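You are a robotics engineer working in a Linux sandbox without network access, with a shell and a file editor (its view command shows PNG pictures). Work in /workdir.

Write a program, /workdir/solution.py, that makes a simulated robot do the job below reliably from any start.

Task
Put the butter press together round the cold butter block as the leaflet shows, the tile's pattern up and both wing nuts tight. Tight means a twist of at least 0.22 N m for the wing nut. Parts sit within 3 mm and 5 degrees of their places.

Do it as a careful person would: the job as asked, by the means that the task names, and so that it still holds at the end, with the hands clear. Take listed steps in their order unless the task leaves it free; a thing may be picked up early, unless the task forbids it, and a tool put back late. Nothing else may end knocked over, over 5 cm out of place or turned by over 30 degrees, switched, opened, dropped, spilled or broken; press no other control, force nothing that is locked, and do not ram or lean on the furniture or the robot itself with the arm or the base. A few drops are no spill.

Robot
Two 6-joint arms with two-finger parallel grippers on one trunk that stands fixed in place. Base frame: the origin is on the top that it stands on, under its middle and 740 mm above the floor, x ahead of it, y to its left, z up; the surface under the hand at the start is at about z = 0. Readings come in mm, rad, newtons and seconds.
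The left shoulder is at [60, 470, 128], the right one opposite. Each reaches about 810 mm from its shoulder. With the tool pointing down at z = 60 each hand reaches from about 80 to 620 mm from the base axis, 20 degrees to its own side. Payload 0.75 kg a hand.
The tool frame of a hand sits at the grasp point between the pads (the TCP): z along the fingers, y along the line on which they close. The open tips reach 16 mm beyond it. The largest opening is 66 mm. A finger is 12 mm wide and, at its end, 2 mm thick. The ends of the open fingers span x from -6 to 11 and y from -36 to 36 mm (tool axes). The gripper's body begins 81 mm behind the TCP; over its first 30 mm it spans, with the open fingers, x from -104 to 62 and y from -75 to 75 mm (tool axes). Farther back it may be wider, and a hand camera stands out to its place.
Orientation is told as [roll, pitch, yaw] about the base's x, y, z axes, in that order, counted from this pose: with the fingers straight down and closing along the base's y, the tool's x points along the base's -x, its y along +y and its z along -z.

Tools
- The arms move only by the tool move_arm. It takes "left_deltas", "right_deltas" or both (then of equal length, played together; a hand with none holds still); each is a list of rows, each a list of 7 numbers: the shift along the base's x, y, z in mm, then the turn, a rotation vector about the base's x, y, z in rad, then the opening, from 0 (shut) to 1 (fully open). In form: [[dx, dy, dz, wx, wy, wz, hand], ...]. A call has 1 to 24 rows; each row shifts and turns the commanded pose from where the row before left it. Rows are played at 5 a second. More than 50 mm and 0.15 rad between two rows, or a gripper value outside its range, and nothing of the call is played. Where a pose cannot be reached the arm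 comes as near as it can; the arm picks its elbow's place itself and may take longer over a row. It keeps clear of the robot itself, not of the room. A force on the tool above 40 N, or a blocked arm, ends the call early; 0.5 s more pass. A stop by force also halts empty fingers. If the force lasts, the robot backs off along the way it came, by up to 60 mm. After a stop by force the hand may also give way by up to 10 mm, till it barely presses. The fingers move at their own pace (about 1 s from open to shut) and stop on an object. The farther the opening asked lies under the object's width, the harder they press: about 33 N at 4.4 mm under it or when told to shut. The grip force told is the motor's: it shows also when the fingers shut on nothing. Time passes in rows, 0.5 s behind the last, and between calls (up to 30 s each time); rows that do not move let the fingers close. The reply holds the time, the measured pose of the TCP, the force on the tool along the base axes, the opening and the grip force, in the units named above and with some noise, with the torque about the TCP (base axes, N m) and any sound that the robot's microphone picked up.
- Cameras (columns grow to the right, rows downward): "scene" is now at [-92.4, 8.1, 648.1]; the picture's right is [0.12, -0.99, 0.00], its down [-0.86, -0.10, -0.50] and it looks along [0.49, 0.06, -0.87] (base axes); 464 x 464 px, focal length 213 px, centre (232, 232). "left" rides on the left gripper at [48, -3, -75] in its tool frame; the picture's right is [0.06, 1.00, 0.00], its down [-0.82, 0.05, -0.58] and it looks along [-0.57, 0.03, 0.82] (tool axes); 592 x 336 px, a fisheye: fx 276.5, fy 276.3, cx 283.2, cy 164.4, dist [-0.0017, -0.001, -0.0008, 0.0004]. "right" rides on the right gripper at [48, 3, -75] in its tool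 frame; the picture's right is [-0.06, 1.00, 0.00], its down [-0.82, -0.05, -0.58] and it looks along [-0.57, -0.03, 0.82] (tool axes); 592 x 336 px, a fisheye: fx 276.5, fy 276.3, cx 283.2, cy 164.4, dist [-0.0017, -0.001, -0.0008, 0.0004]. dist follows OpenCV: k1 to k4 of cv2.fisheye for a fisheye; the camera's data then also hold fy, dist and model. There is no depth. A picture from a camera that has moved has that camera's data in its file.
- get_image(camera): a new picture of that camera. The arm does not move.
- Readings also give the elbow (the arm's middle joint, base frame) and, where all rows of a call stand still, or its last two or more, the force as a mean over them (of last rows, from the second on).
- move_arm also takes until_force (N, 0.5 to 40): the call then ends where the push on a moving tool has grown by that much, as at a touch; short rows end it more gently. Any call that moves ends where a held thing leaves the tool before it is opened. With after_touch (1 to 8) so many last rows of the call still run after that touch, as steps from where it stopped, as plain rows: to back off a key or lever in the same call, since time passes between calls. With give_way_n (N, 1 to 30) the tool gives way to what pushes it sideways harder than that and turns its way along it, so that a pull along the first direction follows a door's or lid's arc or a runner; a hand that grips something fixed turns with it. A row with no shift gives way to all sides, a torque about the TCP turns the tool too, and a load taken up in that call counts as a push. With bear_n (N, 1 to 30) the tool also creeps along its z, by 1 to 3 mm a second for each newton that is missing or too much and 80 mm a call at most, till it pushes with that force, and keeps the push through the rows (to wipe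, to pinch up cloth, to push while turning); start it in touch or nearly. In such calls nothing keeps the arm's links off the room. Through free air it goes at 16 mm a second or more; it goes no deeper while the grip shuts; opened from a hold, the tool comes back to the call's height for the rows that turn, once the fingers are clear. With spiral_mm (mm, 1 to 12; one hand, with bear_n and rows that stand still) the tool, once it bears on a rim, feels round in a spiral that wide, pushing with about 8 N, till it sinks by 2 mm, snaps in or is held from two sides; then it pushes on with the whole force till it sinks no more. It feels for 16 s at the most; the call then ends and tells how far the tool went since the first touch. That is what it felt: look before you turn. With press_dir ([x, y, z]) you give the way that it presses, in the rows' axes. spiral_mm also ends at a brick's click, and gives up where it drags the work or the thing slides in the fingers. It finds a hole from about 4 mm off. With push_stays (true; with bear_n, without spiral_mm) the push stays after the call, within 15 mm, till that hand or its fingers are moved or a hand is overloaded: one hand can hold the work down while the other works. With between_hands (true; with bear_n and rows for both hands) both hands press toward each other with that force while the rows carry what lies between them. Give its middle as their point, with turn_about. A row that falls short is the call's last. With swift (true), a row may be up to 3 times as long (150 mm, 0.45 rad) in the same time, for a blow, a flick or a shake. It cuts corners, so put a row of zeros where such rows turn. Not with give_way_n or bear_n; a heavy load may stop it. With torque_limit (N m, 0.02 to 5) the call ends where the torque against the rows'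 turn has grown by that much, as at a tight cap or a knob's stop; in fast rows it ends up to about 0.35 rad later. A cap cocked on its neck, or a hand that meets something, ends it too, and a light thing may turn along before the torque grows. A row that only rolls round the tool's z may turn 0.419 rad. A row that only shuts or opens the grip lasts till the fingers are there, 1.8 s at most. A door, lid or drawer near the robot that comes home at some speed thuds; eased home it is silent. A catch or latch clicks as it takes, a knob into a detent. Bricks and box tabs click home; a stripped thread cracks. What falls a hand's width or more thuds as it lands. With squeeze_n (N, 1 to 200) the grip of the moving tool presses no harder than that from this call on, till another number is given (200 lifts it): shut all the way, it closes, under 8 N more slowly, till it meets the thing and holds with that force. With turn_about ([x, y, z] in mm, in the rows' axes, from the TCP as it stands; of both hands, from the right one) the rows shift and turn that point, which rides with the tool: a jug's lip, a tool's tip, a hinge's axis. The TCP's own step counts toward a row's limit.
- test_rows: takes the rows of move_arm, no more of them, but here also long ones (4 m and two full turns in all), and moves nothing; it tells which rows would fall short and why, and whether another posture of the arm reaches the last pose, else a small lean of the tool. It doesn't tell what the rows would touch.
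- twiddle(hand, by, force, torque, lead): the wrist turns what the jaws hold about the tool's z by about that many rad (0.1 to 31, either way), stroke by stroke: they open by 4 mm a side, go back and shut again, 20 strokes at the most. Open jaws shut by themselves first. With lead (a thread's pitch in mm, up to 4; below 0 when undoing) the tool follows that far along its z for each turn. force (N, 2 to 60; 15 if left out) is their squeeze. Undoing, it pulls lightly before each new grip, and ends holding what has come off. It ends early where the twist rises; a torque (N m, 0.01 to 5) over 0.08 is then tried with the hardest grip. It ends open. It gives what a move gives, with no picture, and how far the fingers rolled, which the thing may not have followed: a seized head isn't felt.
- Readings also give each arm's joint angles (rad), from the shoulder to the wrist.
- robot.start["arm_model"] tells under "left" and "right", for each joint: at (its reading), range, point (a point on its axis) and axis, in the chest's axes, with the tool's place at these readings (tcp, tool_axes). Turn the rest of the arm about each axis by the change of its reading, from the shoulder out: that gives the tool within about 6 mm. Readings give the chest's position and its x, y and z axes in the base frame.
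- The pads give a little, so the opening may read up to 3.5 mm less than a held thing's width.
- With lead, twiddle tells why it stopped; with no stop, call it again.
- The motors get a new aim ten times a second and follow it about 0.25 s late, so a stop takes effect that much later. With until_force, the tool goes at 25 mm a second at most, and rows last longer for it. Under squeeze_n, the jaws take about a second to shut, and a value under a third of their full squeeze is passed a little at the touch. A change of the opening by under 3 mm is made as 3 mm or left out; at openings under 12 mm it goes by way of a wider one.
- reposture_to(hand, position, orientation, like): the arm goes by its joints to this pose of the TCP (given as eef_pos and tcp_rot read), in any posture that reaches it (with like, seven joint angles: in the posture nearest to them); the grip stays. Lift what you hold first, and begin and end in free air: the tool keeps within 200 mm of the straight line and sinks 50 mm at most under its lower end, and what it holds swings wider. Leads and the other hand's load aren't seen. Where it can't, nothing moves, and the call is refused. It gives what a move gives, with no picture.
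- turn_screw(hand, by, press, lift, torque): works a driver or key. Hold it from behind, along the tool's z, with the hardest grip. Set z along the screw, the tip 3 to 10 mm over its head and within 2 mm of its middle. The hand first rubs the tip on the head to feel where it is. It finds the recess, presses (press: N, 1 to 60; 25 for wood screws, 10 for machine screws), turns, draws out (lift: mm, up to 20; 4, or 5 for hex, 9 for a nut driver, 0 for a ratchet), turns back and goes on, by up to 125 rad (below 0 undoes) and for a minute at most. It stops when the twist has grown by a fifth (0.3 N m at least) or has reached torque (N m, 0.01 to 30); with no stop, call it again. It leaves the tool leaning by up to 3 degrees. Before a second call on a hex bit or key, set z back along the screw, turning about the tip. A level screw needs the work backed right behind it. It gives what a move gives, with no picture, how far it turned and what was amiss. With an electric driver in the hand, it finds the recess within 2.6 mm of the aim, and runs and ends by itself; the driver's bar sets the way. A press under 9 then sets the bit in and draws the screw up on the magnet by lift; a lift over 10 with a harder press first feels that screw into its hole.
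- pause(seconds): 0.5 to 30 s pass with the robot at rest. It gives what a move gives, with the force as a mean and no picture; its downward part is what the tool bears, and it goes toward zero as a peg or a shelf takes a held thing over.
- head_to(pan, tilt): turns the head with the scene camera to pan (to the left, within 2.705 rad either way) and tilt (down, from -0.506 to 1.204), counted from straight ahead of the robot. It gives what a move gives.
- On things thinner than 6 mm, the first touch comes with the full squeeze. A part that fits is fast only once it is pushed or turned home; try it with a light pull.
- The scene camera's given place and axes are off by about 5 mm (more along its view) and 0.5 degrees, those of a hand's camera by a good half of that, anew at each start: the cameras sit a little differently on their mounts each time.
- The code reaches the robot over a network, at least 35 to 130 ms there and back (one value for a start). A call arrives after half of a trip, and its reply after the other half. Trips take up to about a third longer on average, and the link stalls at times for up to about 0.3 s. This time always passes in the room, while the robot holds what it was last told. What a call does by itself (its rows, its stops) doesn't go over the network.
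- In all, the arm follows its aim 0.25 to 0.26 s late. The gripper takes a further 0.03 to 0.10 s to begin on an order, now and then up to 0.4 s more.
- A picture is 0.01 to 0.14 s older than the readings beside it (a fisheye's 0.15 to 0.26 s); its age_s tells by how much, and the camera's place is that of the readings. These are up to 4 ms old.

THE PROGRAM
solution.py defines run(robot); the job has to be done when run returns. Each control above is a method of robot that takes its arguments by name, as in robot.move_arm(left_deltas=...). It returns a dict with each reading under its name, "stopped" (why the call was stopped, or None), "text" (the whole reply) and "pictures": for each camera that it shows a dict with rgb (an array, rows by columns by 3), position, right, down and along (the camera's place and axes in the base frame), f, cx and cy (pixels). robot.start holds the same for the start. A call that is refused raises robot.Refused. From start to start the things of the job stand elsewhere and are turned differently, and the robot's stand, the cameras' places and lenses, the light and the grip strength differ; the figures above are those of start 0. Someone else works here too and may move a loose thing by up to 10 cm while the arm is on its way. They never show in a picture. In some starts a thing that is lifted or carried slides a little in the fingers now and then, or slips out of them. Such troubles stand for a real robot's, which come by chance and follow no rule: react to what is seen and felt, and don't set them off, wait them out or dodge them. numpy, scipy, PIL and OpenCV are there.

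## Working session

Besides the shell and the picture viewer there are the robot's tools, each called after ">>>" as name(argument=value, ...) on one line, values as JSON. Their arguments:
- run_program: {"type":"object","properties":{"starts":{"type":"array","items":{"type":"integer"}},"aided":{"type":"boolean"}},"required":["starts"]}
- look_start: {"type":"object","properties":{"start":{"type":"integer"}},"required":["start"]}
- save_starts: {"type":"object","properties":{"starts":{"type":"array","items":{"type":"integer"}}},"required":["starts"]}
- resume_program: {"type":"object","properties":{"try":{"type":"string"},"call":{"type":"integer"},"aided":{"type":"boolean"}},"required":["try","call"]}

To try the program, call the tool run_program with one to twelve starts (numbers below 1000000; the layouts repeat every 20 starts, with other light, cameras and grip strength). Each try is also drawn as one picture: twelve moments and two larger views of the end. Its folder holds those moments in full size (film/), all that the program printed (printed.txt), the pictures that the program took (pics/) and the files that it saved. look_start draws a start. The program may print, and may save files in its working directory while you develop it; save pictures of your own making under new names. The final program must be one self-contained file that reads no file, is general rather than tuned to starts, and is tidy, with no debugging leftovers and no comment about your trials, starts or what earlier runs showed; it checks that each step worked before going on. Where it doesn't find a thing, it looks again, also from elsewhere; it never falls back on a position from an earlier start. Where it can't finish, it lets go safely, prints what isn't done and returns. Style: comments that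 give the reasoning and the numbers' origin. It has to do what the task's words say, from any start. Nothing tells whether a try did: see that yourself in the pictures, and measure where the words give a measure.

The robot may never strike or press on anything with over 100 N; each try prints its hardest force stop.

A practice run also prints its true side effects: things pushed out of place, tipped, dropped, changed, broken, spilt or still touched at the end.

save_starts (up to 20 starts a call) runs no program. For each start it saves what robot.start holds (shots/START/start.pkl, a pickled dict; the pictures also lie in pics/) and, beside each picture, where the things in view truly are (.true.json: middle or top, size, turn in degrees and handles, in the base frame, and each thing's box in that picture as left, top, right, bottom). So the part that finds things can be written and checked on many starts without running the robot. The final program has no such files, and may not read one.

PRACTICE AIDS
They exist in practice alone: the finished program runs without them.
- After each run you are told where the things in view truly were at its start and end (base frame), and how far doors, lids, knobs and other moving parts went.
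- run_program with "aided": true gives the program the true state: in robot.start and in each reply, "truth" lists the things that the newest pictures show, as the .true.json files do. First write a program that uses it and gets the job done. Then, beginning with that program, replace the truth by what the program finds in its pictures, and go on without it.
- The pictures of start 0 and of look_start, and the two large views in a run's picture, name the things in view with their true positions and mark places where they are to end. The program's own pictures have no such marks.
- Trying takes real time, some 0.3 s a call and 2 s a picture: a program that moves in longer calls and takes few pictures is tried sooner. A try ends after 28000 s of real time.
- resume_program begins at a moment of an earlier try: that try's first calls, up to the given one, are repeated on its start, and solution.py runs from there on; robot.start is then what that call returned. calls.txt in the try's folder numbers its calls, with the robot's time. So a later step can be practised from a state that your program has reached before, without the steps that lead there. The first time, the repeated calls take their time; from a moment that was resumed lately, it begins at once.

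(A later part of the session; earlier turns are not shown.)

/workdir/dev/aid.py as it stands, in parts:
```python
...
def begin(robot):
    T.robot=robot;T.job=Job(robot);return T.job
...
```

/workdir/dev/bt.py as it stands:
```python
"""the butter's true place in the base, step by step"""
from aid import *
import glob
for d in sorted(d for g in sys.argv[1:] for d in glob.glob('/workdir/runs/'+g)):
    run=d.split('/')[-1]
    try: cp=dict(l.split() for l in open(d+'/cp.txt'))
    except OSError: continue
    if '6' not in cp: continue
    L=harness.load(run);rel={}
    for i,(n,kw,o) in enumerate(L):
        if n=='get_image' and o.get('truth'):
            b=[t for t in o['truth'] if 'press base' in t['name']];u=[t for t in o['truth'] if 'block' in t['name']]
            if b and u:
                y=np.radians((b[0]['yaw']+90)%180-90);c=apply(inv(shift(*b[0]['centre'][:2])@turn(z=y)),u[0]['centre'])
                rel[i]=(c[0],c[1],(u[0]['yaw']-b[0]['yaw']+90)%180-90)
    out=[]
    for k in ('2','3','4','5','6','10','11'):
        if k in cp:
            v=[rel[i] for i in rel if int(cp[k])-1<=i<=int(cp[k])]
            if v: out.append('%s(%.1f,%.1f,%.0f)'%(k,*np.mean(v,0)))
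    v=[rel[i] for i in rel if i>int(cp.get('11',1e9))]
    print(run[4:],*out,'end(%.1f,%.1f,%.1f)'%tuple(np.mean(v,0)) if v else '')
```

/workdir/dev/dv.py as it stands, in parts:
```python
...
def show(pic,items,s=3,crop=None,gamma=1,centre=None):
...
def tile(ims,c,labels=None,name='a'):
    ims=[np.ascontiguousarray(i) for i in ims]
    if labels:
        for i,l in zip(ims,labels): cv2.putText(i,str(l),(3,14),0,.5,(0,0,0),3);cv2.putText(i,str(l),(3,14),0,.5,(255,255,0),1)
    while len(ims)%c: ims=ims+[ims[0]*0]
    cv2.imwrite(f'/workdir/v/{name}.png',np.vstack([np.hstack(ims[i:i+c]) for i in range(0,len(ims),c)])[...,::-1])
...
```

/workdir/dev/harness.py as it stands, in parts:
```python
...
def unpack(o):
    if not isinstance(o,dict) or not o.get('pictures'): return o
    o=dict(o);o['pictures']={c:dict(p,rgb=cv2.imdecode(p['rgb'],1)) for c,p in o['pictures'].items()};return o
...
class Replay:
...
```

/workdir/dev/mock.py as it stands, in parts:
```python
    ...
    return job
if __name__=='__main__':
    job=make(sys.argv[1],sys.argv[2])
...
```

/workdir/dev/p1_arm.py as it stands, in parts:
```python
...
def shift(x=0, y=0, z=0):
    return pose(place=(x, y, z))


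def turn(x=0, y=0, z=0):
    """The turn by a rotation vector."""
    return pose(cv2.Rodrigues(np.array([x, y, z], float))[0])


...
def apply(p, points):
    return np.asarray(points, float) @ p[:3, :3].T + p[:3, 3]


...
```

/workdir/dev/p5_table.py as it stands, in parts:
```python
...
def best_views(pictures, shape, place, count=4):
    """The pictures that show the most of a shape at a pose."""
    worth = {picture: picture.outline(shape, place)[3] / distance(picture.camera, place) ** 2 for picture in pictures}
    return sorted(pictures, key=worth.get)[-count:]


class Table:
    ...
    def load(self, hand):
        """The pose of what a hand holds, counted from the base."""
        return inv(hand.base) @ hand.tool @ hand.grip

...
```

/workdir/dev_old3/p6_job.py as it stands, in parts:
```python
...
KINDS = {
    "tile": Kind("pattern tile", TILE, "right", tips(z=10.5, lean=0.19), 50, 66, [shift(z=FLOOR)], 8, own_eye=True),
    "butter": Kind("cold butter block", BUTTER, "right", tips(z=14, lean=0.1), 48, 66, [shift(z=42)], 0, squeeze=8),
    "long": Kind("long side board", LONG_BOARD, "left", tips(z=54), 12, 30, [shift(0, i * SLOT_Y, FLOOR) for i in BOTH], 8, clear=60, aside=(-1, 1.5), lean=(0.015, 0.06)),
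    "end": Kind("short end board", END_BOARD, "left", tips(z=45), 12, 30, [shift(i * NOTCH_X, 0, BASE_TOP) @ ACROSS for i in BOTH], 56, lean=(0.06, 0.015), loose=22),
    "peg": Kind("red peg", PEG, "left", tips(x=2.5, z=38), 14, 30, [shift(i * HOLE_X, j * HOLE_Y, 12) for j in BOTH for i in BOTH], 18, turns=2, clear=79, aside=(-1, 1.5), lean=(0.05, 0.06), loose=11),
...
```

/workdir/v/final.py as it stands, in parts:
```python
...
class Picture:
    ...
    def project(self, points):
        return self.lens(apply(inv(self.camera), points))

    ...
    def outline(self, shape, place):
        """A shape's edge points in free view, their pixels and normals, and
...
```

>>> run_program(starts=[101,103,105,107,108,109,110,114,116,117,118,119], aided=true)

```text
start 101: the program ran to its end; ended at 2181 s after 1130 calls; force stops 0; side effects: none; picture: runs/043_start101/film.png
truly, at the start (base frame, mm): butter press base middle [344.0, 46.0, 68.0], turned -90.0 degrees; pattern tile middle [187.0, -327.0, 18.0], turned -122.0 degrees; cold butter block middle [167.0, -146.0, 23.0], turned 72.0 degrees; long side board middle [202.0, 387.0, 40.0], turned -96.0 degrees; short end board middle [329.0, 406.0, 36.0], turned -96.0 degrees; spacer collar middle [466.0, -355.0, 11.0], turned -94.0 degrees; long side board middle [260.0, 381.0, 40.0], turned -96.0 degrees; short end board middle [328.0, 280.0, 36.0], turned -96.0 degrees; spacer collar middle [424.0, -348.0, 14.0], turned -94.0 degrees; red peg middle [407.0, 431.0, 39.0], turned 84.0 degrees; red peg middle [404.0, 395.0, 39.0], turned 84.0 degrees; red peg middle [400.0, 359.0, 39.0], turned 84.0 degrees; red peg middle [397.0, 323.0, 39.0], turned 84.0 degrees; plunger bar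 middle [320.0, -272.0, 23.0], turned -90.0 degrees; wing nut middle [418.0, -109.0, 9.0], turned 47.0 degrees; wing nut middle [391.0, -399.0, 17.0], turned -141.0 degrees
truly, at the end (base frame, mm): butter press base middle [224.0, 16.0, 68.0], turned -34.0 degrees; long side board middle [206.0, -12.0, 54.0], turned -34.0 degrees; short end board middle [178.0, 47.0, 58.0], turned -123.0 degrees; spacer collar middle [308.0, -39.0, 111.0], turned -41.0 degrees; long side board middle [244.0, 44.0, 54.0], turned -34.0 degrees; short end board middle [272.0, -15.0, 58.0], turned -124.0 degrees; spacer collar middle [141.0, 71.0, 112.0], turned -5.0 degrees; red peg middle [175.0, -8.0, 43.0], turned -67.0 degrees; red peg middle [222.0, -39.0, 43.0], turned 23.0 degrees; red peg middle [228.0, 71.0, 43.0], turned -158.0 degrees; red peg middle [274.0, 40.0, 43.0], turned -180.0 degrees; plunger bar middle [224.0, 16.0, 90.0], turned -34.0 degrees; wing nut middle [308.0, -40.0, 129.0], turned -74.0 degrees; wing nut middle [141.0, 71.0, 130.0], turned -39.0 degrees; green parts board middle [298.0, 347.0, 12.0], turned -95.0 degrees; green parts board middle [320.0, -272.0, 4.0], turned -90.0 degrees
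2836s real, cpu 111, mem 216 2 troubles | done

start 103: the program ran to its end; ended at 739 s after 329 calls; force stops 0; side effects: none; picture: runs/043_start103/film.png
truly, at the start (base frame, mm): butter press base middle [319.0, 80.0, 68.0], turned 65.0 degrees; pattern tile middle [216.0, -287.0, 16.0], turned -123.0 degrees; cold butter block middle [102.0, -129.0, 17.0], turned -4.0 degrees; long side board middle [268.0, 455.0, 40.0], turned -97.0 degrees; short end board middle [395.0, 471.0, 36.0], turned -97.0 degrees; spacer collar middle [422.0, -275.0, 14.0], turned 1.0 degrees; long side board middle [325.0, 448.0, 40.0], turned -97.0 degrees; short end board middle [390.0, 344.0, 36.0], turned -97.0 degrees; spacer collar middle [425.0, -234.0, 14.0], turned 180.0 degrees; red peg middle [474.0, 493.0, 39.0], turned 83.0 degrees; red peg middle [470.0, 457.0, 39.0], turned 83.0 degrees; red peg middle [465.0, 421.0, 39.0], turned 83.0 degrees; red peg middle [460.0, 385.0, 39.0], turned 83.0 degrees; plunger bar middle [370.0, -222.0, 23.0], turned -90.0 degrees; wing nut middle [514.0, -278.0, 10.0], turned -76.0 degrees; wing nut middle [512.0, -187.0, 17.0], turned 116.0 degrees
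truly, at the end (base frame, mm): butter press base middle [212.0, 37.0, 68.0], turned -8.0 degrees; pattern tile middle [212.0, 37.0, 32.0], turned 172.0 degrees; cold butter block middle [100.0, -129.0, 17.0], turned -3.0 degrees; long side board middle [268.0, 455.0, 40.0], turned -97.0 degrees; short end board middle [395.0, 471.0, 36.0], turned -97.0 degrees; spacer collar middle [422.0, -275.0, 14.0], turned 2.0 degrees; long side board middle [325.0, 448.0, 40.0], turned -97.0 degrees; short end board middle [390.0, 344.0, 36.0], turned -97.0 degrees; spacer collar middle [425.0, -234.0, 14.0], turned -180.0 degrees; red peg middle [474.0, 493.0, 39.0], turned 83.0 degrees; red peg middle [470.0, 457.0, 39.0], turned 83.0 degrees; red peg middle [465.0, 421.0, 39.0], turned 83.0 degrees; red peg middle [460.0, 385.0, 39.0], turned 83.0 degrees; plunger bar middle [370.0, -222.0, 23.0], turned -90.0 degrees; wing nut middle [512.0, -279.0, 10.0], turned -74.0 degrees; wing nut middle [511.0, -183.0, 17.0], turned 119.0 degrees
694s real, cpu 59, mem 216 8 troubles | GAVE UP too many attempts have failed ['putting in 1 x butter', 'putting in 2 x long board', 'putting in 2 x end board', 'putting in 4 x peg', 'putting in 1 x plunger bar', 'putting in 2 x collar', 'p

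start 105: the program ran to its end; ended at 2261 s after 1211 calls; force stops 0; side effects: none; picture: runs/043_start105/film.png
truly, at the start (base frame, mm): butter press base middle [344.0, 126.0, 68.0], turned -176.0 degrees; pattern tile middle [215.0, -348.0, 16.0], turned 159.0 degrees; cold butter block middle [172.0, -161.0, 17.0], turned -103.0 degrees; long side board middle [260.0, 392.0, 40.0], turned -89.0 degrees; short end board middle [383.0, 427.0, 36.0], turned -89.0 degrees; spacer collar middle [474.0, -283.0, 14.0], turned 135.0 degrees; long side board middle [318.0, 393.0, 40.0], turned -89.0 degrees; short end board middle [398.0, 301.0, 36.0], turned -89.0 degrees; spacer collar middle [488.0, -86.0, 11.0], turned -111.0 degrees; red peg middle [459.0, 460.0, 39.0], turned 91.0 degrees; red peg middle [459.0, 424.0, 39.0], turned 91.0 degrees; red peg middle [460.0, 388.0, 39.0], turned 91.0 degrees; red peg middle [461.0, 352.0, 39.0], turned 91.0 degrees; plunger bar middle [345.0, -307.0, 23.0], turned -85.0 degrees; wing nut middle [290.0, -138.0, 17.0], turned 69.0 degrees; wing nut middle [504.0, -357.0, 9.0], turned 150.0 degrees
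truly, at the end (base frame, mm): butter press base middle [226.0, 27.0, 68.0], turned 165.0 degrees; long side board middle [217.0, -6.0, 54.0], turned -15.0 degrees; short end board middle [172.0, 41.0, 58.0], turned 74.0 degrees; spacer collar middle [130.0, 53.0, 111.0], turned -175.0 degrees; long side board middle [236.0, 60.0, 54.0], turned 165.0 degrees; short end board middle [280.0, 12.0, 58.0], turned -106.0 degrees; spacer collar middle [323.0, 1.0, 111.0], turned -81.0 degrees; red peg middle [187.0, -12.0, 43.0], turned -60.0 degrees; red peg middle [241.0, -27.0, 43.0], turned -52.0 degrees; red peg middle [212.0, 80.0, 43.0], turned -142.0 degrees; red peg middle [266.0, 65.0, 43.0], turned 175.0 degrees; plunger bar middle [227.0, 26.0, 90.0], turned 165.0 degrees; wing nut middle [130.0, 53.0, 130.0], turned -66.0 degrees; wing nut middle [323.0, 1.0, 130.0], turned -117.0 degrees; green parts board middle [359.0, 365.0, 12.0], turned -88.0 degrees; vinegar cruet middle [275.0, -690.0, 46.0], turned 90.0 degrees
2778s real, cpu 129, mem 216 2 troubles | done

start 107: the program ran to its end; ended at 2194 s after 1147 calls; force stops 0; side effects: none; picture: runs/043_start107/film.png
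truly, at the start (base frame, mm): butter press base middle [337.0, 67.0, 68.0], turned 4.0 degrees; pattern tile middle [243.0, -259.0, 18.0], turned 15.0 degrees; cold butter block middle [198.0, -152.0, 22.0], turned -180.0 degrees; long side board middle [237.0, 330.0, 40.0], turned -85.0 degrees; short end board middle [358.0, 373.0, 36.0], turned -85.0 degrees; spacer collar middle [391.0, -303.0, 14.0], turned 156.0 degrees; long side board middle [295.0, 335.0, 40.0], turned -85.0 degrees; short end board middle [380.0, 248.0, 36.0], turned -85.0 degrees; spacer collar middle [497.0, -209.0, 14.0], turned 2.0 degrees; red peg middle [431.0, 411.0, 39.0], turned 95.0 degrees; red peg middle [434.0, 375.0, 39.0], turned 95.0 degrees; red peg middle [437.0, 339.0, 39.0], turned 95.0 degrees; red peg middle [440.0, 303.0, 39.0], turned 95.0 degrees; plunger bar middle [348.0, -236.0, 23.0], turned -104.0 degrees; wing nut middle [460.0, -294.0, 17.0], turned 49.0 degrees; wing nut middle [406.0, -261.0, 17.0], turned -1.0 degrees
truly, at the end (base frame, mm): butter press base middle [229.0, 19.0, 68.0], turned -14.0 degrees; long side board middle [221.0, -14.0, 54.0], turned -15.0 degrees; short end board middle [175.0, 33.0, 58.0], turned 75.0 degrees; long side board middle [238.0, 52.0, 54.0], turned -14.0 degrees; short end board middle [284.0, 5.0, 58.0], turned -105.0 degrees; spacer collar middle [325.0, -6.0, 111.0], turned 21.0 degrees; red peg middle [190.0, -20.0, 43.0], turned 39.0 degrees; red peg middle [244.0, -35.0, 43.0], turned 43.0 degrees; red peg middle [213.0, 72.0, 43.0], turned -138.0 degrees; red peg middle [268.0, 58.0, 43.0], turned -160.0 degrees; plunger bar middle [228.0, 18.0, 90.0], turned 166.0 degrees; wing nut middle [326.0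, -6.0, 130.0], turned 97.0 degrees; wing nut middle [132.0, 44.0, 130.0], turned 76.0 degrees; green parts board middle [338.0, 309.0, 12.0], turned -85.0 degrees; green parts board middle [348.0, -236.0, 4.0], turned -104.0 degrees; vinegar cruet middle [275.0, -740.0, 46.0], turned 90.0 degrees
2520s real, cpu 109, mem 216 0 troubles | done

start 108: the program ran to its end; ended at 2087 s after 1059 calls; force stops 0; side effects: none; picture: runs/043_start108/film.png
truly, at the start (base frame, mm): butter press base middle [381.0, 30.0, 68.0], turned -7.0 degrees; pattern tile middle [190.0, -334.0, 16.0], turned -143.0 degrees; cold butter block middle [270.0, -151.0, 25.0], turned -92.0 degrees; long side board middle [233.0, 405.0, 40.0], turned -91.0 degrees; short end board middle [358.0, 434.0, 36.0], turned -91.0 degrees; long side board middle [291.0, 403.0, 40.0], turned -91.0 degrees; short end board middle [367.0, 307.0, 36.0], turned -91.0 degrees; spacer collar middle [340.0, -105.0, 14.0], turned -95.0 degrees; red peg middle [435.0, 464.0, 39.0], turned 89.0 degrees; red peg middle [434.0, 428.0, 39.0], turned 89.0 degrees; red peg middle [433.0, 392.0, 39.0], turned 89.0 degrees; red peg middle [432.0, 356.0, 39.0], turned 89.0 degrees; plunger bar middle [367.0, -294.0, 23.0], turned -99.0 degrees; wing nut middle [448.0, -166.0, 17.0], turned 44.0 degrees; wing nut middle [427.0, -351.0, 17.0], turned 81.0 degrees; green parts board middle [360.0, -223.0, 4.0], turned -95.0 degrees
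truly, at the end (base frame, mm): butter press base middle [229.0, 22.0, 68.0], turned -14.0 degrees; long side board middle [221.0, -10.0, 54.0], turned -14.0 degrees; short end board middle [175.0, 36.0, 58.0], turned 76.0 degrees; spacer collar middle [133.0, 47.0, 111.0], turned 77.0 degrees; long side board middle [238.0, 56.0, 54.0], turned -14.0 degrees; short end board middle [284.0, 9.0, 58.0], turned -104.0 degrees; spacer collar middle [326.0, -2.0, 111.0], turned 40.0 degrees; red peg middle [191.0, -17.0, 43.0], turned -48.0 degrees; red peg middle [245.0, -31.0, 43.0], turned -72.0 degrees; red peg middle [214.0, 76.0, 43.0], turned -138.0 degrees; red peg middle [267.0, 62.0, 43.0], turned 175.0 degrees; plunger bar middle [230.0, 21.0, 90.0], turned -14.0 degrees; wing nut middle [326.0, -2.0, 130.0], turned -68.0 degrees; wing nut middle [132.0, 47.0, 130.0], turned -136.0 degrees; green parts board middle [331.0, 373.0, 12.0], turned -91.0 degrees; vinegar cruet middle [275.0, -690.0, 46.0], turned 90.0 degrees
2429s real, cpu 120, mem 215 5 troubles | done

start 109: the program ran to its end; ended at 3067 s after 1551 calls; force stops 0; side effects: none; picture: runs/043_start109/film.png
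truly, at the start (base frame, mm): butter press base middle [328.0, -8.0, 68.0], turned -45.0 degrees; pattern tile middle [238.0, -441.0, 18.0], turned -69.0 degrees; cold butter block middle [207.0, -218.0, 22.0], turned 115.0 degrees; long side board middle [263.0, 351.0, 40.0], turned -92.0 degrees; short end board middle [388.0, 378.0, 36.0], turned -92.0 degrees; spacer collar middle [459.0, -205.0, 14.0], turned 126.0 degrees; long side board middle [321.0, 349.0, 40.0], turned -92.0 degrees; short end board middle [396.0, 252.0, 36.0], turned -92.0 degrees; spacer collar middle [498.0, -458.0, 11.0], turned -31.0 degrees; red peg middle [466.0, 407.0, 39.0], turned 88.0 degrees; red peg middle [464.0, 371.0, 39.0], turned 88.0 degrees; red peg middle [463.0, 335.0, 39.0], turned 88.0 degrees; red peg middle [462.0, 299.0, 39.0], turned 88.0 degrees; plunger bar middle [365.0, -284.0, 23.0], turned -103.0 degrees; wing nut middle [445.0, -442.0, 17.0], turned -65.0 degrees; wing nut middle [526.0, -405.0, 8.0], turned 116.0 degrees
truly, at the end (base frame, mm): butter press base middle [235.0, 20.0, 68.0], turned -18.0 degrees; long side board middle [225.0, -12.0, 54.0], turned -19.0 degrees; short end board middle [182.0, 38.0, 58.0], turned 71.0 degrees; spacer collar middle [330.0, -12.0, 111.0], turned 175.0 degrees; long side board middle [246.0, 52.0, 54.0], turned 161.0 degrees; short end board middle [289.0, 2.0, 58.0], turned -109.0 degrees; spacer collar middle [141.0, 51.0, 111.0], turned 70.0 degrees; red peg middle [194.0, -16.0, 43.0], turned 38.0 degrees; red peg middle [246.0, -34.0, 43.0], turned 38.0 degrees; red peg middle [224.0, 74.0, 43.0], turned -143.0 degrees; red peg middle [277.0, 56.0, 43.0], turned -165.0 degrees; plunger bar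 middle [236.0, 19.0, 90.0], turned -18.0 degrees; wing nut middle [140.0, 52.0, 130.0], turned 21.0 degrees; wing nut middle [330.0, -12.0, 130.0], turned -174.0 degrees; green parts board middle [361.0, 317.0, 12.0], turned -92.0 degrees; green parts board middle [369.0, -322.0, 4.0], turned -90.0 degrees
3424s real, cpu 153, mem 215 8 troubles | done

start 110: the program ran to its end; ended at 808 s after 340 calls; force stops 0; side effects: bp side0 on the floor; picture: runs/043_start110/film.png
truly, at the start (base frame, mm): butter press base middle [293.0, -37.0, 68.0], turned -156.0 degrees; pattern tile middle [258.0, -445.0, 18.0], turned 98.0 degrees; cold butter block middle [115.0, -253.0, 17.0], turned -96.0 degrees; long side board middle [241.0, 300.0, 40.0], turned -76.0 degrees; short end board middle [354.0, 361.0, 36.0], turned -76.0 degrees; spacer collar middle [463.0, -246.0, 11.0], turned -7.0 degrees; long side board middle [297.0, 314.0, 40.0], turned -76.0 degrees; short end board middle [396.0, 242.0, 36.0], turned -76.0 degrees; spacer collar middle [407.0, -216.0, 14.0], turned -142.0 degrees; red peg middle [420.0, 410.0, 39.0], turned 104.0 degrees; red peg middle [429.0, 375.0, 39.0], turned 104.0 degrees; red peg middle [437.0, 340.0, 39.0], turned 104.0 degrees; red peg middle [446.0, 305.0, 39.0], turned 104.0 degrees; plunger bar middle [327.0, -325.0, 23.0], turned -79.0 degrees; wing nut middle [427.0, -342.0, 21.0], turned -169.0 degrees; wing nut middle [420.0, -432.0, 17.0], turned -159.0 degrees
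truly, at the end (base frame, mm): butter press base middle [227.0, 25.0, 68.0], turned 166.0 degrees; pattern tile middle [227.0, 24.0, 32.0], turned -14.0 degrees; cold butter block middle [115.0, -253.0, 17.0], turned -96.0 degrees; short end board middle [354.0, 361.0, 36.0], turned -76.0 degrees; spacer collar middle [463.0, -246.0, 11.0], turned -7.0 degrees; long side board middle [297.0, 314.0, 40.0], turned -76.0 degrees; short end board middle [396.0, 241.0, 36.0], turned -76.0 degrees; spacer collar middle [407.0, -216.0, 14.0], turned -142.0 degrees; red peg middle [420.0, 410.0, 39.0], turned 104.0 degrees; red peg middle [429.0, 375.0, 39.0], turned 104.0 degrees; red peg middle [437.0, 340.0, 39.0], turned 104.0 degrees; red peg middle [446.0, 305.0, 39.0], turned 104.0 degrees; plunger bar middle [327.0, -325.0, 23.0], turned -79.0 degrees; wing nut middle [427.0, -342.0, 21.0], turned -169.0 degrees; wing nut middle [417.0, -433.0, 17.0], turned -159.0 degrees; green parts board middle [327.0, -325.0, 4.0], turned -79.0 degrees
774s real, cpu 60, mem 217 8 troubles | GAVE UP too many attempts have failed ['putting in 1 x butter', 'putting in 2 x long board', 'putting in 2 x end board', 'putting in 4 x peg', 'putting in 1 x plunger bar', 'putting in 2 x collar', 'p

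start 114: the program ran to its end; ended at 1975 s after 1019 calls; force stops 0; side effects: none; picture: runs/043_start114/film.png
truly, at the start (base frame, mm): butter press base middle [324.0, 63.0, 68.0], turned -174.0 degrees; pattern tile middle [152.0, -296.0, 15.0], turned -148.0 degrees; cold butter block middle [134.0, -124.0, 17.0], turned -129.0 degrees; long side board middle [270.0, 442.0, 40.0], turned -97.0 degrees; short end board middle [397.0, 459.0, 36.0], turned -97.0 degrees; spacer collar middle [475.0, -288.0, 11.0], turned 149.0 degrees; long side board middle [328.0, 435.0, 40.0], turned -97.0 degrees; short end board middle [394.0, 332.0, 36.0], turned -97.0 degrees; spacer collar middle [303.0, -123.0, 14.0], turned -84.0 degrees; red peg middle [477.0, 481.0, 39.0], turned 83.0 degrees; red peg middle [472.0, 446.0, 39.0], turned 83.0 degrees; red peg middle [468.0, 410.0, 39.0], turned 83.0 degrees; red peg middle [464.0, 374.0, 39.0], turned 83.0 degrees; plunger bar middle [339.0, -295.0, 23.0], turned 74.0 degrees; wing nut middle [439.0, -211.0, 17.0], turned -119.0 degrees; wing nut middle [384.0, -136.0, 17.0], turned -98.0 degrees
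truly, at the end (base frame, mm): butter press base middle [231.0, 20.0, 68.0], turned 163.0 degrees; long side board middle [221.0, -12.0, 54.0], turned -17.0 degrees; short end board middle [178.0, 37.0, 58.0], turned -108.0 degrees; spacer collar middle [326.0, -9.0, 111.0], turned -117.0 degrees; long side board middle [241.0, 53.0, 54.0], turned -17.0 degrees; short end board middle [285.0, 4.0, 58.0], turned -108.0 degrees; red peg middle [271.0, 58.0, 43.0], turned 152.0 degrees; red peg middle [243.0, -34.0, 43.0], turned 39.0 degrees; red peg middle [190.0, -17.0, 43.0], turned 38.0 degrees; red peg middle [218.0, 74.0, 43.0], turned 174.0 degrees; plunger bar middle [231.0, 19.0, 90.0], turned -17.0 degrees; wing nut middle [135.0, 50.0, 130.0], turned -164.0 degrees; wing nut middle [326.0, -9.0, 130.0], turned -34.0 degrees; green parts board middle [364.0, 400.0, 12.0], turned -97.0 degrees; green parts board middle [331.0, -249.0, 4.0], turned -96.0 degrees; vinegar cruet middle [275.0, -690.0, 46.0], turned 90.0 degrees
2369s real, cpu 102, mem 216 0 troubles | done

start 116: the program ran to its end; ended at 2240 s after 1081 calls; force stops 0; side effects: none; picture: runs/043_start116/film.png
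truly, at the start (base frame, mm): butter press base middle [312.0, -21.0, 68.0], turned -142.0 degrees; pattern tile middle [242.0, -408.0, 18.0], turned -170.0 degrees; cold butter block middle [135.0, -222.0, 17.0], turned 140.0 degrees; long side board middle [253.0, 336.0, 40.0], turned -101.0 degrees; short end board middle [381.0, 343.0, 36.0], turned -101.0 degrees; spacer collar middle [461.0, -200.0, 14.0], turned 78.0 degrees; long side board middle [310.0, 324.0, 40.0], turned -101.0 degrees; short end board middle [368.0, 217.0, 36.0], turned -101.0 degrees; spacer collar middle [499.0, -265.0, 14.0], turned 79.0 degrees; red peg middle [462.0, 359.0, 39.0], turned 79.0 degrees; red peg middle [455.0, 324.0, 39.0], turned 79.0 degrees; red peg middle [447.0, 289.0, 39.0], turned 79.0 degrees; red peg middle [440.0, 253.0, 39.0], turned 79.0 degrees; plunger bar middle [378.0, -371.0, 23.0], turned -105.0 degrees; wing nut middle [542.0, -330.0, 9.0], turned -150.0 degrees; green parts board middle [345.0, 287.0, 12.0], turned -101.0 degrees
truly, at the end (base frame, mm): butter press base middle [228.0, 29.0, 68.0], turned 170.0 degrees; long side board middle [222.0, -4.0, 54.0], turned -10.0 degrees; short end board middle [173.0, 39.0, 58.0], turned 80.0 degrees; spacer collar middle [129.0, 46.0, 112.0], turned 119.0 degrees; long side board middle [234.0, 63.0, 54.0], turned -10.0 degrees; short end board middle [283.0, 20.0, 58.0], turned -100.0 degrees; spacer collar middle [326.0, 13.0, 111.0], turned 164.0 degrees; red peg middle [193.0, -13.0, 43.0], turned -65.0 degrees; red peg middle [247.0, -23.0, 43.0], turned -44.0 degrees; red peg middle [208.0, 81.0, 43.0], turned -136.0 degrees; red peg middle [263.0, 72.0, 43.0], turned -180.0 degrees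; plunger bar middle [228.0, 29.0, 90.0], turned 171.0 degrees; wing nut middle [326.0, 13.0, 130.0], turned 169.0 degrees; wing nut middle [129.0, 46.0, 130.0], turned 157.0 degrees; green parts board middle [344.0, 287.0, 12.0], turned -101.0 degrees; green parts board middle [374.0, -319.0, 4.0], turned -92.0 degrees
2598s real, cpu 116, mem 216 2 troubles | done

start 117: the program ran to its end; ended at 746 s after 307 calls; force stops 0; side effects: none; picture: runs/043_start117/film.png
truly, at the start (base frame, mm): butter press base middle [340.0, 10.0, 68.0], turned 167.0 degrees; pattern tile middle [145.0, -294.0, 10.0], turned 1.0 degrees; cold butter block middle [149.0, -202.0, 17.0], turned 146.0 degrees; long side board middle [254.0, 360.0, 40.0], turned -109.0 degrees; short end board middle [382.0, 351.0, 36.0], turned -109.0 degrees; spacer collar middle [481.0, -198.0, 14.0], turned 157.0 degrees; long side board middle [309.0, 342.0, 40.0], turned -109.0 degrees; short end board middle [353.0, 228.0, 36.0], turned -109.0 degrees; red peg middle [464.0, 357.0, 39.0], turned 71.0 degrees; red peg middle [453.0, 323.0, 39.0], turned 71.0 degrees; red peg middle [441.0, 288.0, 39.0], turned 71.0 degrees; red peg middle [430.0, 254.0, 39.0], turned 71.0 degrees; plunger bar middle [316.0, -312.0, 23.0], turned 92.0 degrees; wing nut middle [466.0, -251.0, 17.0], turned 140.0 degrees; butter press leaflet middle [640.0, -34.0, 133.0], turned -92.0 degrees; green parts board middle [339.0, 300.0, 12.0], turned -109.0 degrees
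truly, at the end (base frame, mm): butter press base middle [235.0, 12.0, 68.0], turned 164.0 degrees; pattern tile middle [234.0, 12.0, 32.0], turned -16.0 degrees; cold butter block middle [149.0, -202.0, 17.0], turned 146.0 degrees; long side board middle [254.0, 360.0, 40.0], turned -109.0 degrees; short end board middle [382.0, 351.0, 36.0], turned -109.0 degrees; spacer collar middle [481.0, -198.0, 14.0], turned 157.0 degrees; long side board middle [309.0, 342.0, 40.0], turned -109.0 degrees; short end board middle [353.0, 228.0, 36.0], turned -109.0 degrees; red peg middle [464.0, 357.0, 39.0], turned 71.0 degrees; red peg middle [453.0, 323.0, 39.0], turned 71.0 degrees; red peg middle [441.0, 288.0, 39.0], turned 71.0 degrees; red peg middle [430.0, 254.0, 39.0], turned 71.0 degrees; plunger bar middle [316.0, -312.0, 23.0], turned 92.0 degrees; wing nut middle [466.0, -251.0, 17.0], turned 140.0 degrees; green parts board middle [339.0, 300.0, 12.0], turned -109.0 degrees; green parts board middle [370.0, -322.0, 4.0], turned -90.0 degrees
647s real, cpu 52, mem 215 8 troubles | GAVE UP too many attempts have failed ['putting in 1 x butter', 'putting in 2 x long board', 'putting in 2 x end board', 'putting in 4 x peg', 'putting in 1 x plunger bar', 'putting in 2 x collar', 'p

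start 118: the program ran to its end; ended at 2392 s after 1215 calls; force stops 0; side effects: none; picture: runs/043_start118/film.png
truly, at the start (base frame, mm): butter press base middle [371.0, 86.0, 68.0], turned 146.0 degrees; pattern tile middle [192.0, -327.0, 14.0], turned 65.0 degrees; cold butter block middle [160.0, -183.0, 17.0], turned 49.0 degrees; long side board middle [245.0, 451.0, 40.0], turned -93.0 degrees; short end board middle [371.0, 477.0, 36.0], turned -93.0 degrees; spacer collar middle [504.0, -193.0, 14.0], turned -162.0 degrees; long side board middle [303.0, 448.0, 40.0], turned -93.0 degrees; short end board middle [377.0, 351.0, 36.0], turned -93.0 degrees; spacer collar middle [450.0, -171.0, 14.0], turned 10.0 degrees; red peg middle [448.0, 505.0, 39.0], turned 87.0 degrees; red peg middle [446.0, 469.0, 39.0], turned 87.0 degrees; red peg middle [445.0, 433.0, 39.0], turned 87.0 degrees; red peg middle [443.0, 397.0, 39.0], turned 87.0 degrees; plunger bar middle [370.0, -222.0, 23.0], turned -90.0 degrees; wing nut middle [301.0, -84.0, 9.0], turned -58.0 degrees; wing nut middle [553.0, -253.0, 9.0], turned -21.0 degrees
truly, at the end (base frame, mm): butter press base middle [217.0, 36.0, 68.0], turned 171.0 degrees; long side board middle [212.0, 3.0, 54.0], turned -9.0 degrees; short end board middle [162.0, 46.0, 58.0], turned -99.0 degrees; spacer collar middle [316.0, 21.0, 111.0], turned -67.0 degrees; long side board middle [223.0, 70.0, 54.0], turned -9.0 degrees; short end board middle [273.0, 28.0, 58.0], turned -100.0 degrees; red peg middle [197.0, 88.0, 43.0], turned 160.0 degrees; red peg middle [182.0, -6.0, 43.0], turned 47.0 degrees; red peg middle [237.0, -15.0, 43.0], turned 49.0 degrees;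 red peg middle [252.0, 79.0, 43.0], turned 177.0 degrees; plunger bar middle [217.0, 36.0, 90.0], turned 171.0 degrees; wing nut middle [118.0, 52.0, 130.0], turned 60.0 degrees; wing nut middle [316.0, 21.0, 130.0], turned 38.0 degrees; green parts board middle [343.0, 416.0, 12.0], turned -93.0 degrees; vinegar cruet middle [275.0, -690.0, 46.0], turned 90.0 degrees; salt shaker middle [195.0, -690.0, 31.0], turned 90.0 degrees
2874s real, cpu 130, mem 216 3 troubles | done

start 119: the program ran to its end; ended at 2192 s after 1093 calls; force stops 0; side effects: none; picture: runs/043_start119/film.png
truly, at the start (base frame, mm): butter press base middle [286.0, 83.0, 68.0], turned 34.0 degrees; pattern tile middle [173.0, -274.0, 14.0], turned -25.0 degrees; cold butter block middle [181.0, -119.0, 22.0], turned 35.0 degrees; long side board middle [249.0, 423.0, 40.0], turned -92.0 degrees; short end board middle [374.0, 451.0, 36.0], turned -92.0 degrees; spacer collar middle [430.0, -140.0, 14.0], turned -12.0 degrees; long side board middle [307.0, 421.0, 40.0], turned -92.0 degrees; short end board middle [382.0, 325.0, 36.0], turned -92.0 degrees; spacer collar middle [476.0, -120.0, 14.0], turned -114.0 degrees; red peg middle [451.0, 481.0, 39.0], turned 88.0 degrees; red peg middle [450.0, 445.0, 39.0], turned 88.0 degrees; red peg middle [449.0, 409.0, 39.0], turned 88.0 degrees; red peg middle [448.0, 373.0, 39.0], turned 88.0 degrees; plunger bar middle [362.0, -226.0, 23.0], turned -89.0 degrees; wing nut middle [296.0, -337.0, 17.0], turned 4.0 degrees; wing nut middle [495.0, -303.0, 16.0], turned -80.0 degrees
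truly, at the end (base frame, mm): butter press base middle [225.0, 20.0, 68.0], turned -10.0 degrees; long side board middle [218.0, -14.0, 54.0], turned -11.0 degrees; short end board middle [170.0, 30.0, 58.0], turned 79.0 degrees; long side board middle [231.0, 53.0, 54.0], turned -11.0 degrees; short end board middle [280.0, 9.0, 58.0], turned -101.0 degrees; spacer collar middle [322.0, 2.0, 111.0], turned -104.0 degrees; red peg middle [243.0, -32.0, 43.0], turned -30.0 degrees; red peg middle [188.0, -22.0, 43.0], turned 52.0 degrees; red peg middle [206.0, 72.0, 43.0], turned -140.0 degrees; red peg middle [260.0, 62.0, 43.0], turned -179.0 degrees; plunger bar middle [224.0, 19.0, 90.0], turned 170.0 degrees; wing nut middle [126.0, 38.0, 130.0], turned -96.0 degrees; wing nut middle [323.0, 2.0, 130.0], turned 39.0 degrees; green parts board middle [347.0, 390.0, 12.0], turned -91.0 degrees; vinegar cruet middle [275.0, -690.0, 46.0], turned 90.0 degrees; salt shaker middle [195.0, -690.0, 31.0], turned 90.0 degrees
2584s real, cpu 121, mem 216 3 troubles | done
```

```bash
cd /workdir; for s in 103 110 117; do echo "#### $s"; grep -E "found butter" runs/043_start$s/out.txt; sed -n '/== butter/,$p' runs/043_start$s/out.txt | cut -c1-140 | head -24; done
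```

```text
#### 103
 found butter 0.42 [ 594. -555.   15.] 0.49 T[492,-426,-2|z17 y-4 t0]
== butter [0. 0.] call 140 t 276.5
 seen 0.34 [ 11.  -1. -20.] slope 1.44 T[503,-426,-22|z17 y-4 t0]
Trouble: the butter is not where it was.
== butter [0. 0.] call 158 t 325.1
 suspect butter 0.24 0.18 [ 514. -540.   13.] 0.13 T[412,-411,-4|z17 y-4 t0]
 seen 0.34 [ -8. -16. -19.] slope 1.36 T[404,-427,-23|z17 y-4 t0]
 suspect butter 0.42 0.15 [ 210. -182.   22.] 1.88 T[108,-53,5|z17 y-4 t0]
 seen 0.51 [ 5.  9. -8.] slope 1.93 T[113,-44,-2|z17 y-4 t0]
 seen 0.48 [ 0.  9. -0.] slope 1.92 T[113,-35,-2|z17 y-4 t0]
 grips inf 14.07 33.0 False
 near 0.38 [-3.22  1.83 -0.07]
 shut 0.0 [-3.4 -1.8 -1.5  0.3 -0.6 -0.6] [-0.6  0.   1.2]
Trouble: the fingers did not close on the butter.
== butter [0. 0.] call 200 t 430.6
 seen 0.46 [ 2. -2.  1.] slope 1.97 T[114,-35,-1|z17 y-3 t0]
 grips inf 14.81 33.0 False
 near 0.64 [0.84 3.83 1.22]
 shut 0.0 [ 0.6 12.3 -5.5  3.3  1.2  1.7] [-2.4 -9.   8.9]
Trouble: the fingers did not close on the butter.
== butter [0. 0.] call 224 t 487.7
 seen 0.44 [-2. -6.  4.] slope 1.96 T[113,-37,4|z17 y-3 t0]
 grips inf 17.68 33.0 True
 near 0.32 [ 0.36 -1.68  0.28]
 shut 0.0 [ 0.   1.1 -0.9 -2.   1.3  2.4] [0.  1.6 1.2]
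#### 110
 found butter 0.39 [277. 153.  23.] 0.44 T[162,406,6|z17 y-96 t0]
== butter [0. 0.] call 136 t 284.5
 seen 0.23 [-10.  -5.   1.] slope 1.69 T[152,401,7|z17 y-96 t0]
Trouble: the butter is not where it was.
== butter [0. 0.] call 152 t 328.9
 suspect butter 0.7 0.59 [216. 317.  31.] 1.72 T[101,570,14|z17 y-96 t0]
 seen 0.6 [-4. -5. -7.] slope 1.49 T[97,565,7|z17 y-96 t0]
 seen 0.65 [-2.  6. -2.] slope 1.45 T[95,571,5|z17 y-96 t0]
 grips inf 247.72 33.0 False
 grips inf 247.72 33.0 False long board
 grips inf 14.39 33.0 False long board
 grips inf 247.72 33.0 False end board
 seen 0.67 [ 1.  0. -2.] slope 0.01 T[0,-1,-1|z40 y-76 t0]
 grips 0.09 inf 0 False
 near 0.94 [-0.08  0.79  0.44]
 shut 11.1 [-3.2  2.6 -3.5  0.5  0.8 -0.3] [ 0.7 -1.3  4.8]
 in hand 0.9 [-22.4 -12.4  -4.    0.2  -1.2   0.5]
 lay 1.26 [400. 575.   0.] slope 0.03 lean 0.0
 seen 0.39 [ 1.  7. -1.] slope 1.57 T[96,578,4|z17 y-96 t0]
 grips inf 33.25 33.0 False
 near 0.4 [2.99 0.9  0.06]
 shut 0.0 [-1.2  0.  -4.5  1.  -0.  -2.1] [ 1.7  0.5 -0.1]
Trouble: the fingers did not close on the butter.
== butter [0. 0.] call 216 t 484.7
 seen 0.56 [-3. -6.  2.] slope 1.48 T[96,572,6|z17 y-96 t0]
#### 117
 found butter 0.35 [315. 124.  17.] 0.4 T[166,326,-0|z17 y146 t0]
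== butter [0. 0.] call 102 t 214.9
 seen 0.26 [ 1. -0. -4.] slope 0.19 T[168,326,-4|z17 y146 t0]
Trouble: the butter is not where it was.
== butter [0. 0.] call 118 t 257.8
 suspect butter 0.75 0.49 [324. 603.  15.] 0.06 T[175,805,-2|z17 y146 t0]
 seen 0.45 [  5.  -1. -10.] slope 0.1 T[180,804,-11|z17 y146 t0]
 seen 0.52 [ 1. -0. -6.] slope 0.05 T[181,804,-17|z17 y146 t0]
 grips 4.0 inf 0 False
 near 0.47 [ 0.34  2.4  -1.63]
 shut 43.7 [ 1.3 -1.5 -0.  -0.8 -0.5 -0.6] [-2.1 -9.4 11.3]
Trouble: the butter has slipped.
== butter [0. 0.] call 163 t 375.2
 sits 0.59 0.94 [129.4  47.8   7.9  -1.4  -4.5   3.9] T[85,215,45|z17 y146 t0]
 sits 0.48 1.0 [-1.8  4.4  3.4  4.5  0.4  3.1] T[92,218,44|z17 y146 t0]
 seen 0.35 [-7. -2. -5.] slope 0.15 T[86,216,39|z17 y146 t0]
 grips 0.73 inf 0 False
 near 0.74 [-1.98 -1.94 -2.05]
 shut 0.0 [ 1.8  0.7  3.   1.1 -0.8 -0.7] [0.4 1.7 1.1]
Trouble: the fingers did not close on the butter.
== butter [0. 0.] call 190 t 440.0
 seen 0.47 [-2.  7. -1.] slope 0.2 T[82,221,36|z17 y146 t0]
 grips 0.87 inf 0 False
 near 0.7 [ 0.79  3.87 -0.18]
 shut 0.0 [-16.1  -4.2  -0.5  -0.2   3.4   3.6] [0.2 0.6 0.5]
```

```bash
cd /workdir && for d in runs/043_start{101,105,108,109,116,118,119}; do echo "${d#runs/043_}: $(grep -E '^==|Trouble' $d/out.txt | awk '/^==/{h=$2" "$3" @"$(NF-2);next}{printf "[%s: %s] ",h,substr($0,10,48)}' | cut -c1-700)"; done; grep -h "^ butter" runs/043_*/out.txt | cut -c1-100; cd dev; python3 bt.py '043_*' | awk '{print $1,$NF}'
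```

```text
start101: [: stopped in row 1 (left hand): the held thing lef] [plunger bar @536: stopped in row 3 (right hand): the held thing le] 
start105: [long board @257: the long board is not in its place.] [wing nut @760: stopped in row 3 (right hand): the held thing le] 
start108: [plunger bar @441: stopped in row 8 (right hand): the held thing le] [wing nut @604: the fingers did not close on the wing nut.] [wing nut @623: the wing nut is not where it was.] [wing nut @675: the fingers did not close on the wing nut.] [wing nut @715: the wing nut is not where it was.] 
start109: [butter [0. @115: the butter does not go in.] [long board @298: the long board is not in its place.] [end board @446: stopped in row 8 (left hand): the held thing lef] [end board @471: stopped in row 7 (left hand): the held thing lef] [collar [-100. @786: the collar is not where it was.] [collar [100. @851: the collar does not go in.] [wing nut @1103: the fingers did not close on the wing nut.] [wing nut @1120: the wing nut is not where it was.] 
start116: [collar [100. @563: the collar is not where it was.] [wing nut @699: the fingers did not close on the wing nut.] 
start118: [: stopped in row 1 (left hand): the held thing lef] [butter [0. @156: stopped in row 7 (right hand): the held thing le] [wing nut @665: stopped in row 8 (right hand): the held thing le] 
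start119: [butter [0. @137: the butter is not where it was.] [wing nut @595: the fingers did not close on the wing nut.] [wing nut @616: the wing nut is not where it was.] 
 butter 0.95 1.0 [   -1.     -0.2 -3141.5     0.9    -1.3    42.1] T[ 0.3 -2.2]
 butter 0.94 1.0 [   1.1    0.4 3139.    -0.3    0.6   41.9] T[-1.4  0.3]
 butter 0.94 1.0 [ 0.  -0.5 -1.7 -0.9  0.2 42. ] T[-1.  -0.2]
 butter 0.94 1.0 [-0.1  0.7 -1.1  0.9 -1.2 42.2] T[ 0.2 -1. ]
 butter 0.95 1.0 [-0.1 -0.4 -1.  -0.7  1.9 42. ] T[-1.4  1.7]
 butter 0.93 1.0 [-0.4  0.8 -3.1  1.5 -0.1 42. ] T[1.  0.2]
 butter 0.94 1.0 [-0.3  0.  -2.8 -0.4 -1.  42.3] T[-0.7 -1.2]
 butter 0.95 1.0 [   -0.6    -0.6 -3139.3     0.1     1.4    42.1] T[-0.4  0.9]
 butter 0.96 1.0 [    0.3    -0.3 -3139.3     0.1     1.4    42.2] T[-0.4  0.9]
 butter 0.94 1.0 [   -0.2     0.  -3138.1     0.9     0.1    42.1] T[0. 0.]
 butter 0.9 1.0 [-0.1 -0.2 -4.   1.7 -0.2 42.4] T[ 1.2 -0.7]
 butter 0.9 1.0 [-0.  -0.6  0.2 -1.4  2.6 42.4] T[-1.8  2.6]
 butter 0.9 1.0 [ 0.1 -0.1 -2.8  0.4  1.3 42.4] T[-0.3  1. ]
 butter 0.96 1.0 [ 0.1  0.5 -2.5  1.4 -1.  42.1] T[ 1.1 -0.8]
 butter 0.95 1.0 [-0.  -0.5 -0.9  0.7  0.7 42.3] T[0.8 1.1]
 butter 0.93 1.0 [-0.   0.2 -1.7 -0.3  0.1 42.1] T[0. 0.]
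 butter 0.96 1.0 [-0.2  0.2  1.2 -0.2  0.6 42.2] T[-0.1  1. ]
start101 end(-2.3,0.9,2.0)
start105 end(0.1,0.4,0.0)
start107 end(1.1,-0.1,-0.1)
start108 end(-0.8,-1.2,-0.0)
start109 end(0.4,0.1,0.1)
start114 end(-0.4,1.5,0.0)
start116 end(0.7,1.1,0.0)
start118 end(-0.4,-0.3,0.1)
start119 end(-0.5,0.9,0.0)
```

```bash
cd /workdir/dev && cat > t63.py <<'E'
"""caches the survey pictures of a run"""
from aid import *
import io,contextlib,pickle
class Got(BaseException): pass
def survey(run):
    r=harness.Replay(run);job=begin(r);DEV.draw=staticmethod(lambda *a:None);P={}
    old=Table.find_parts
    def fp(self,hand,pictures): P[hand.side]=pictures
    Table.find_parts=fp
    with contextlib.redirect_stdout(io.StringIO()): job.survey()
    Table.find_parts=old
    return job,P,r.truths
def cached(run):
    f=f'/tmp/sv_{run}.pkl'
    class Pk(pickle.Pickler):
        def persistent_id(s,o):
            if isinstance(o,harness.Replay): return 'robot'
            for i,k in enumerate(KINDS):
                if o is k: return str(i)
    class U(pickle.Unpickler):
        def persistent_load(s,i): return None if i=='robot' else KINDS[int(i)]
    if not os.path.exists(f):
        x=survey(run)
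        with open(f,'wb') as o: Pk(o).dump(x)
    return U(open(f,'rb')).load()
if __name__=='__main__':
    for run in sys.argv[1:]:
        try: cached(run)
        except BaseException as e: print(run,'no',repr(e)[:50])
E
ls -d ../runs/039_start{61,63,64,65,66,67,68,69,70,71} ../runs/040_* ../runs/043_* | xargs -n1 basename | xargs -P2 -n4 python3 t63.py; cat > t64.py <<'E'
from t63 import *
import dv
ims=[];lab=[]
for run in sys.argv[1:]:
    job,P,tr=cached(run);t=[t for t in tr if 'block' in t['name']][0]
    M=shift(*t['centre'][:2],t['centre'][2]-17)@turn(z=np.radians(t['yaw']))
    for p in best_views(P['right'],BUTTER,M,4)[::-1]:
        u=p.project(t['centre']);ims.append(dv.show(p,[],1,(300,200),centre=u) if 0 else np.ascontiguousarray(cv2.copyMakeBorder(p.rgb,300,300,300,300,0)[int(u[1])+200:int(u[1])+400,int(u[0])+150:int(u[0])+450][::-1,::-1]))
        x,y=np.rint(p.project(apply(M,(0,0,34)))).astype(int)
        lab.append(f"{run[9:]} {p.outline(BUTTER,M)[3]:.1f} {p.rgb[np.clip(y,0,335),np.clip(x,0,591)]}")
dv.tile(ims,4,lab)
E
python3 t64.py 043_start103 043_start110 043_start117 043_start119 039_start70
```

```text
(no output)
```

View /workdir/v/a.png

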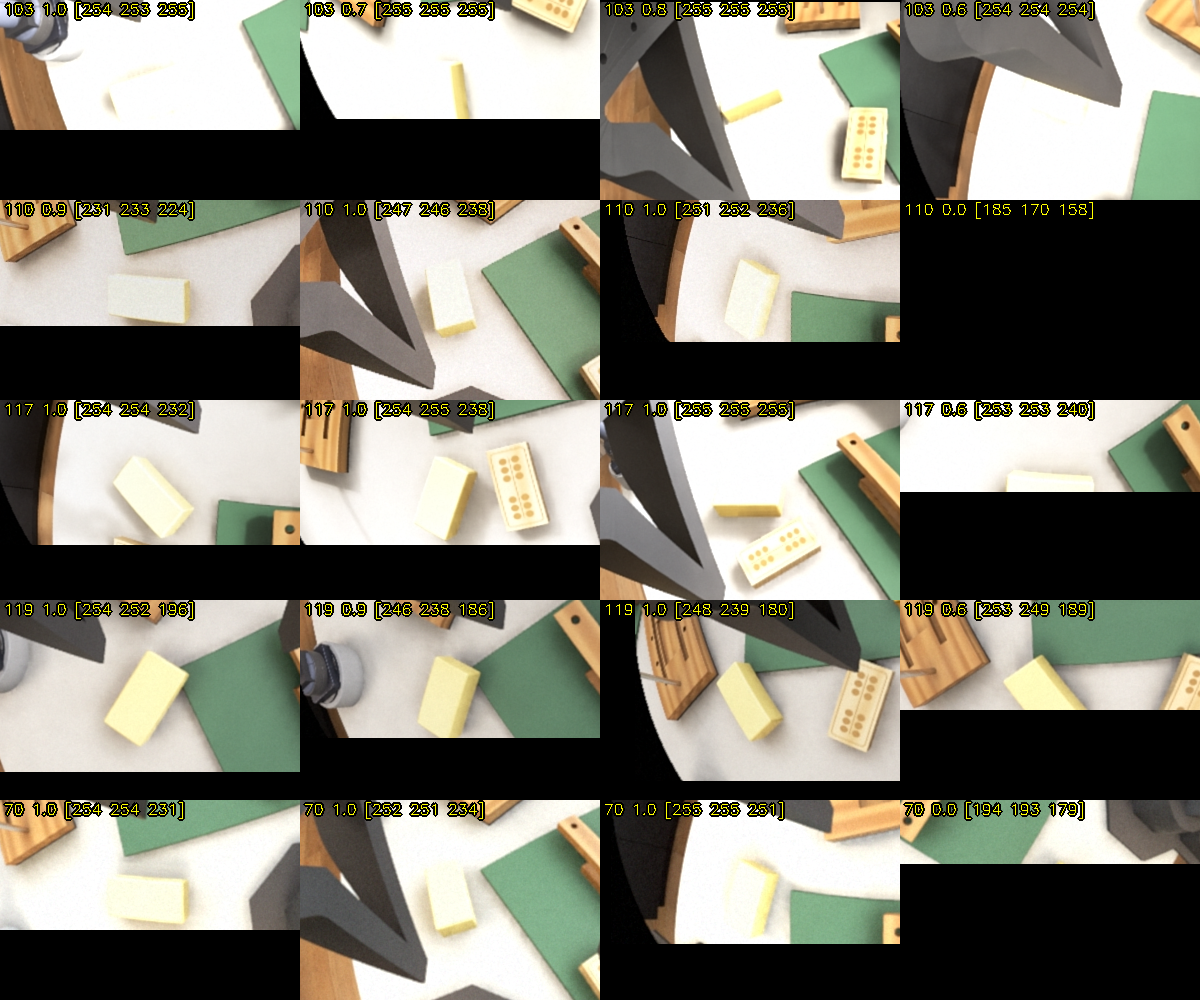

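```bash
cd /workdir/dev && cat > t65.py <<'E'
from aid import *
import dv
L=harness.load('043_start103');ims=[];lab=[]
for i,(n,kw,o) in enumerate(L):
    if n=='get_image' and i>170 and any('block' in t['name'] for t in o['truth']) and len(ims)<6 and L[i-1][2]['right_eef_pos'][2]<150:
        ims.append(harness.unpack(o)['pictures'][kw['camera']]['rgb'][::-1,::-1]);lab.append(i)
dv.tile(ims,3,lab)
S=[harness.unpack(harness.load(r)[0][2])['pictures']['scene']['rgb'] for r in ('043_start103','043_start110','043_start117','039_start70')]
a=cv2.imread('/workdir/v/a.png');b=np.hstack([s[100:,20:] for s in S])[...,::-1]
cv2.imwrite('/workdir/v/a.png',np.vstack([a,b]))
E
python3 t65.py
```

```text
(no output)
```

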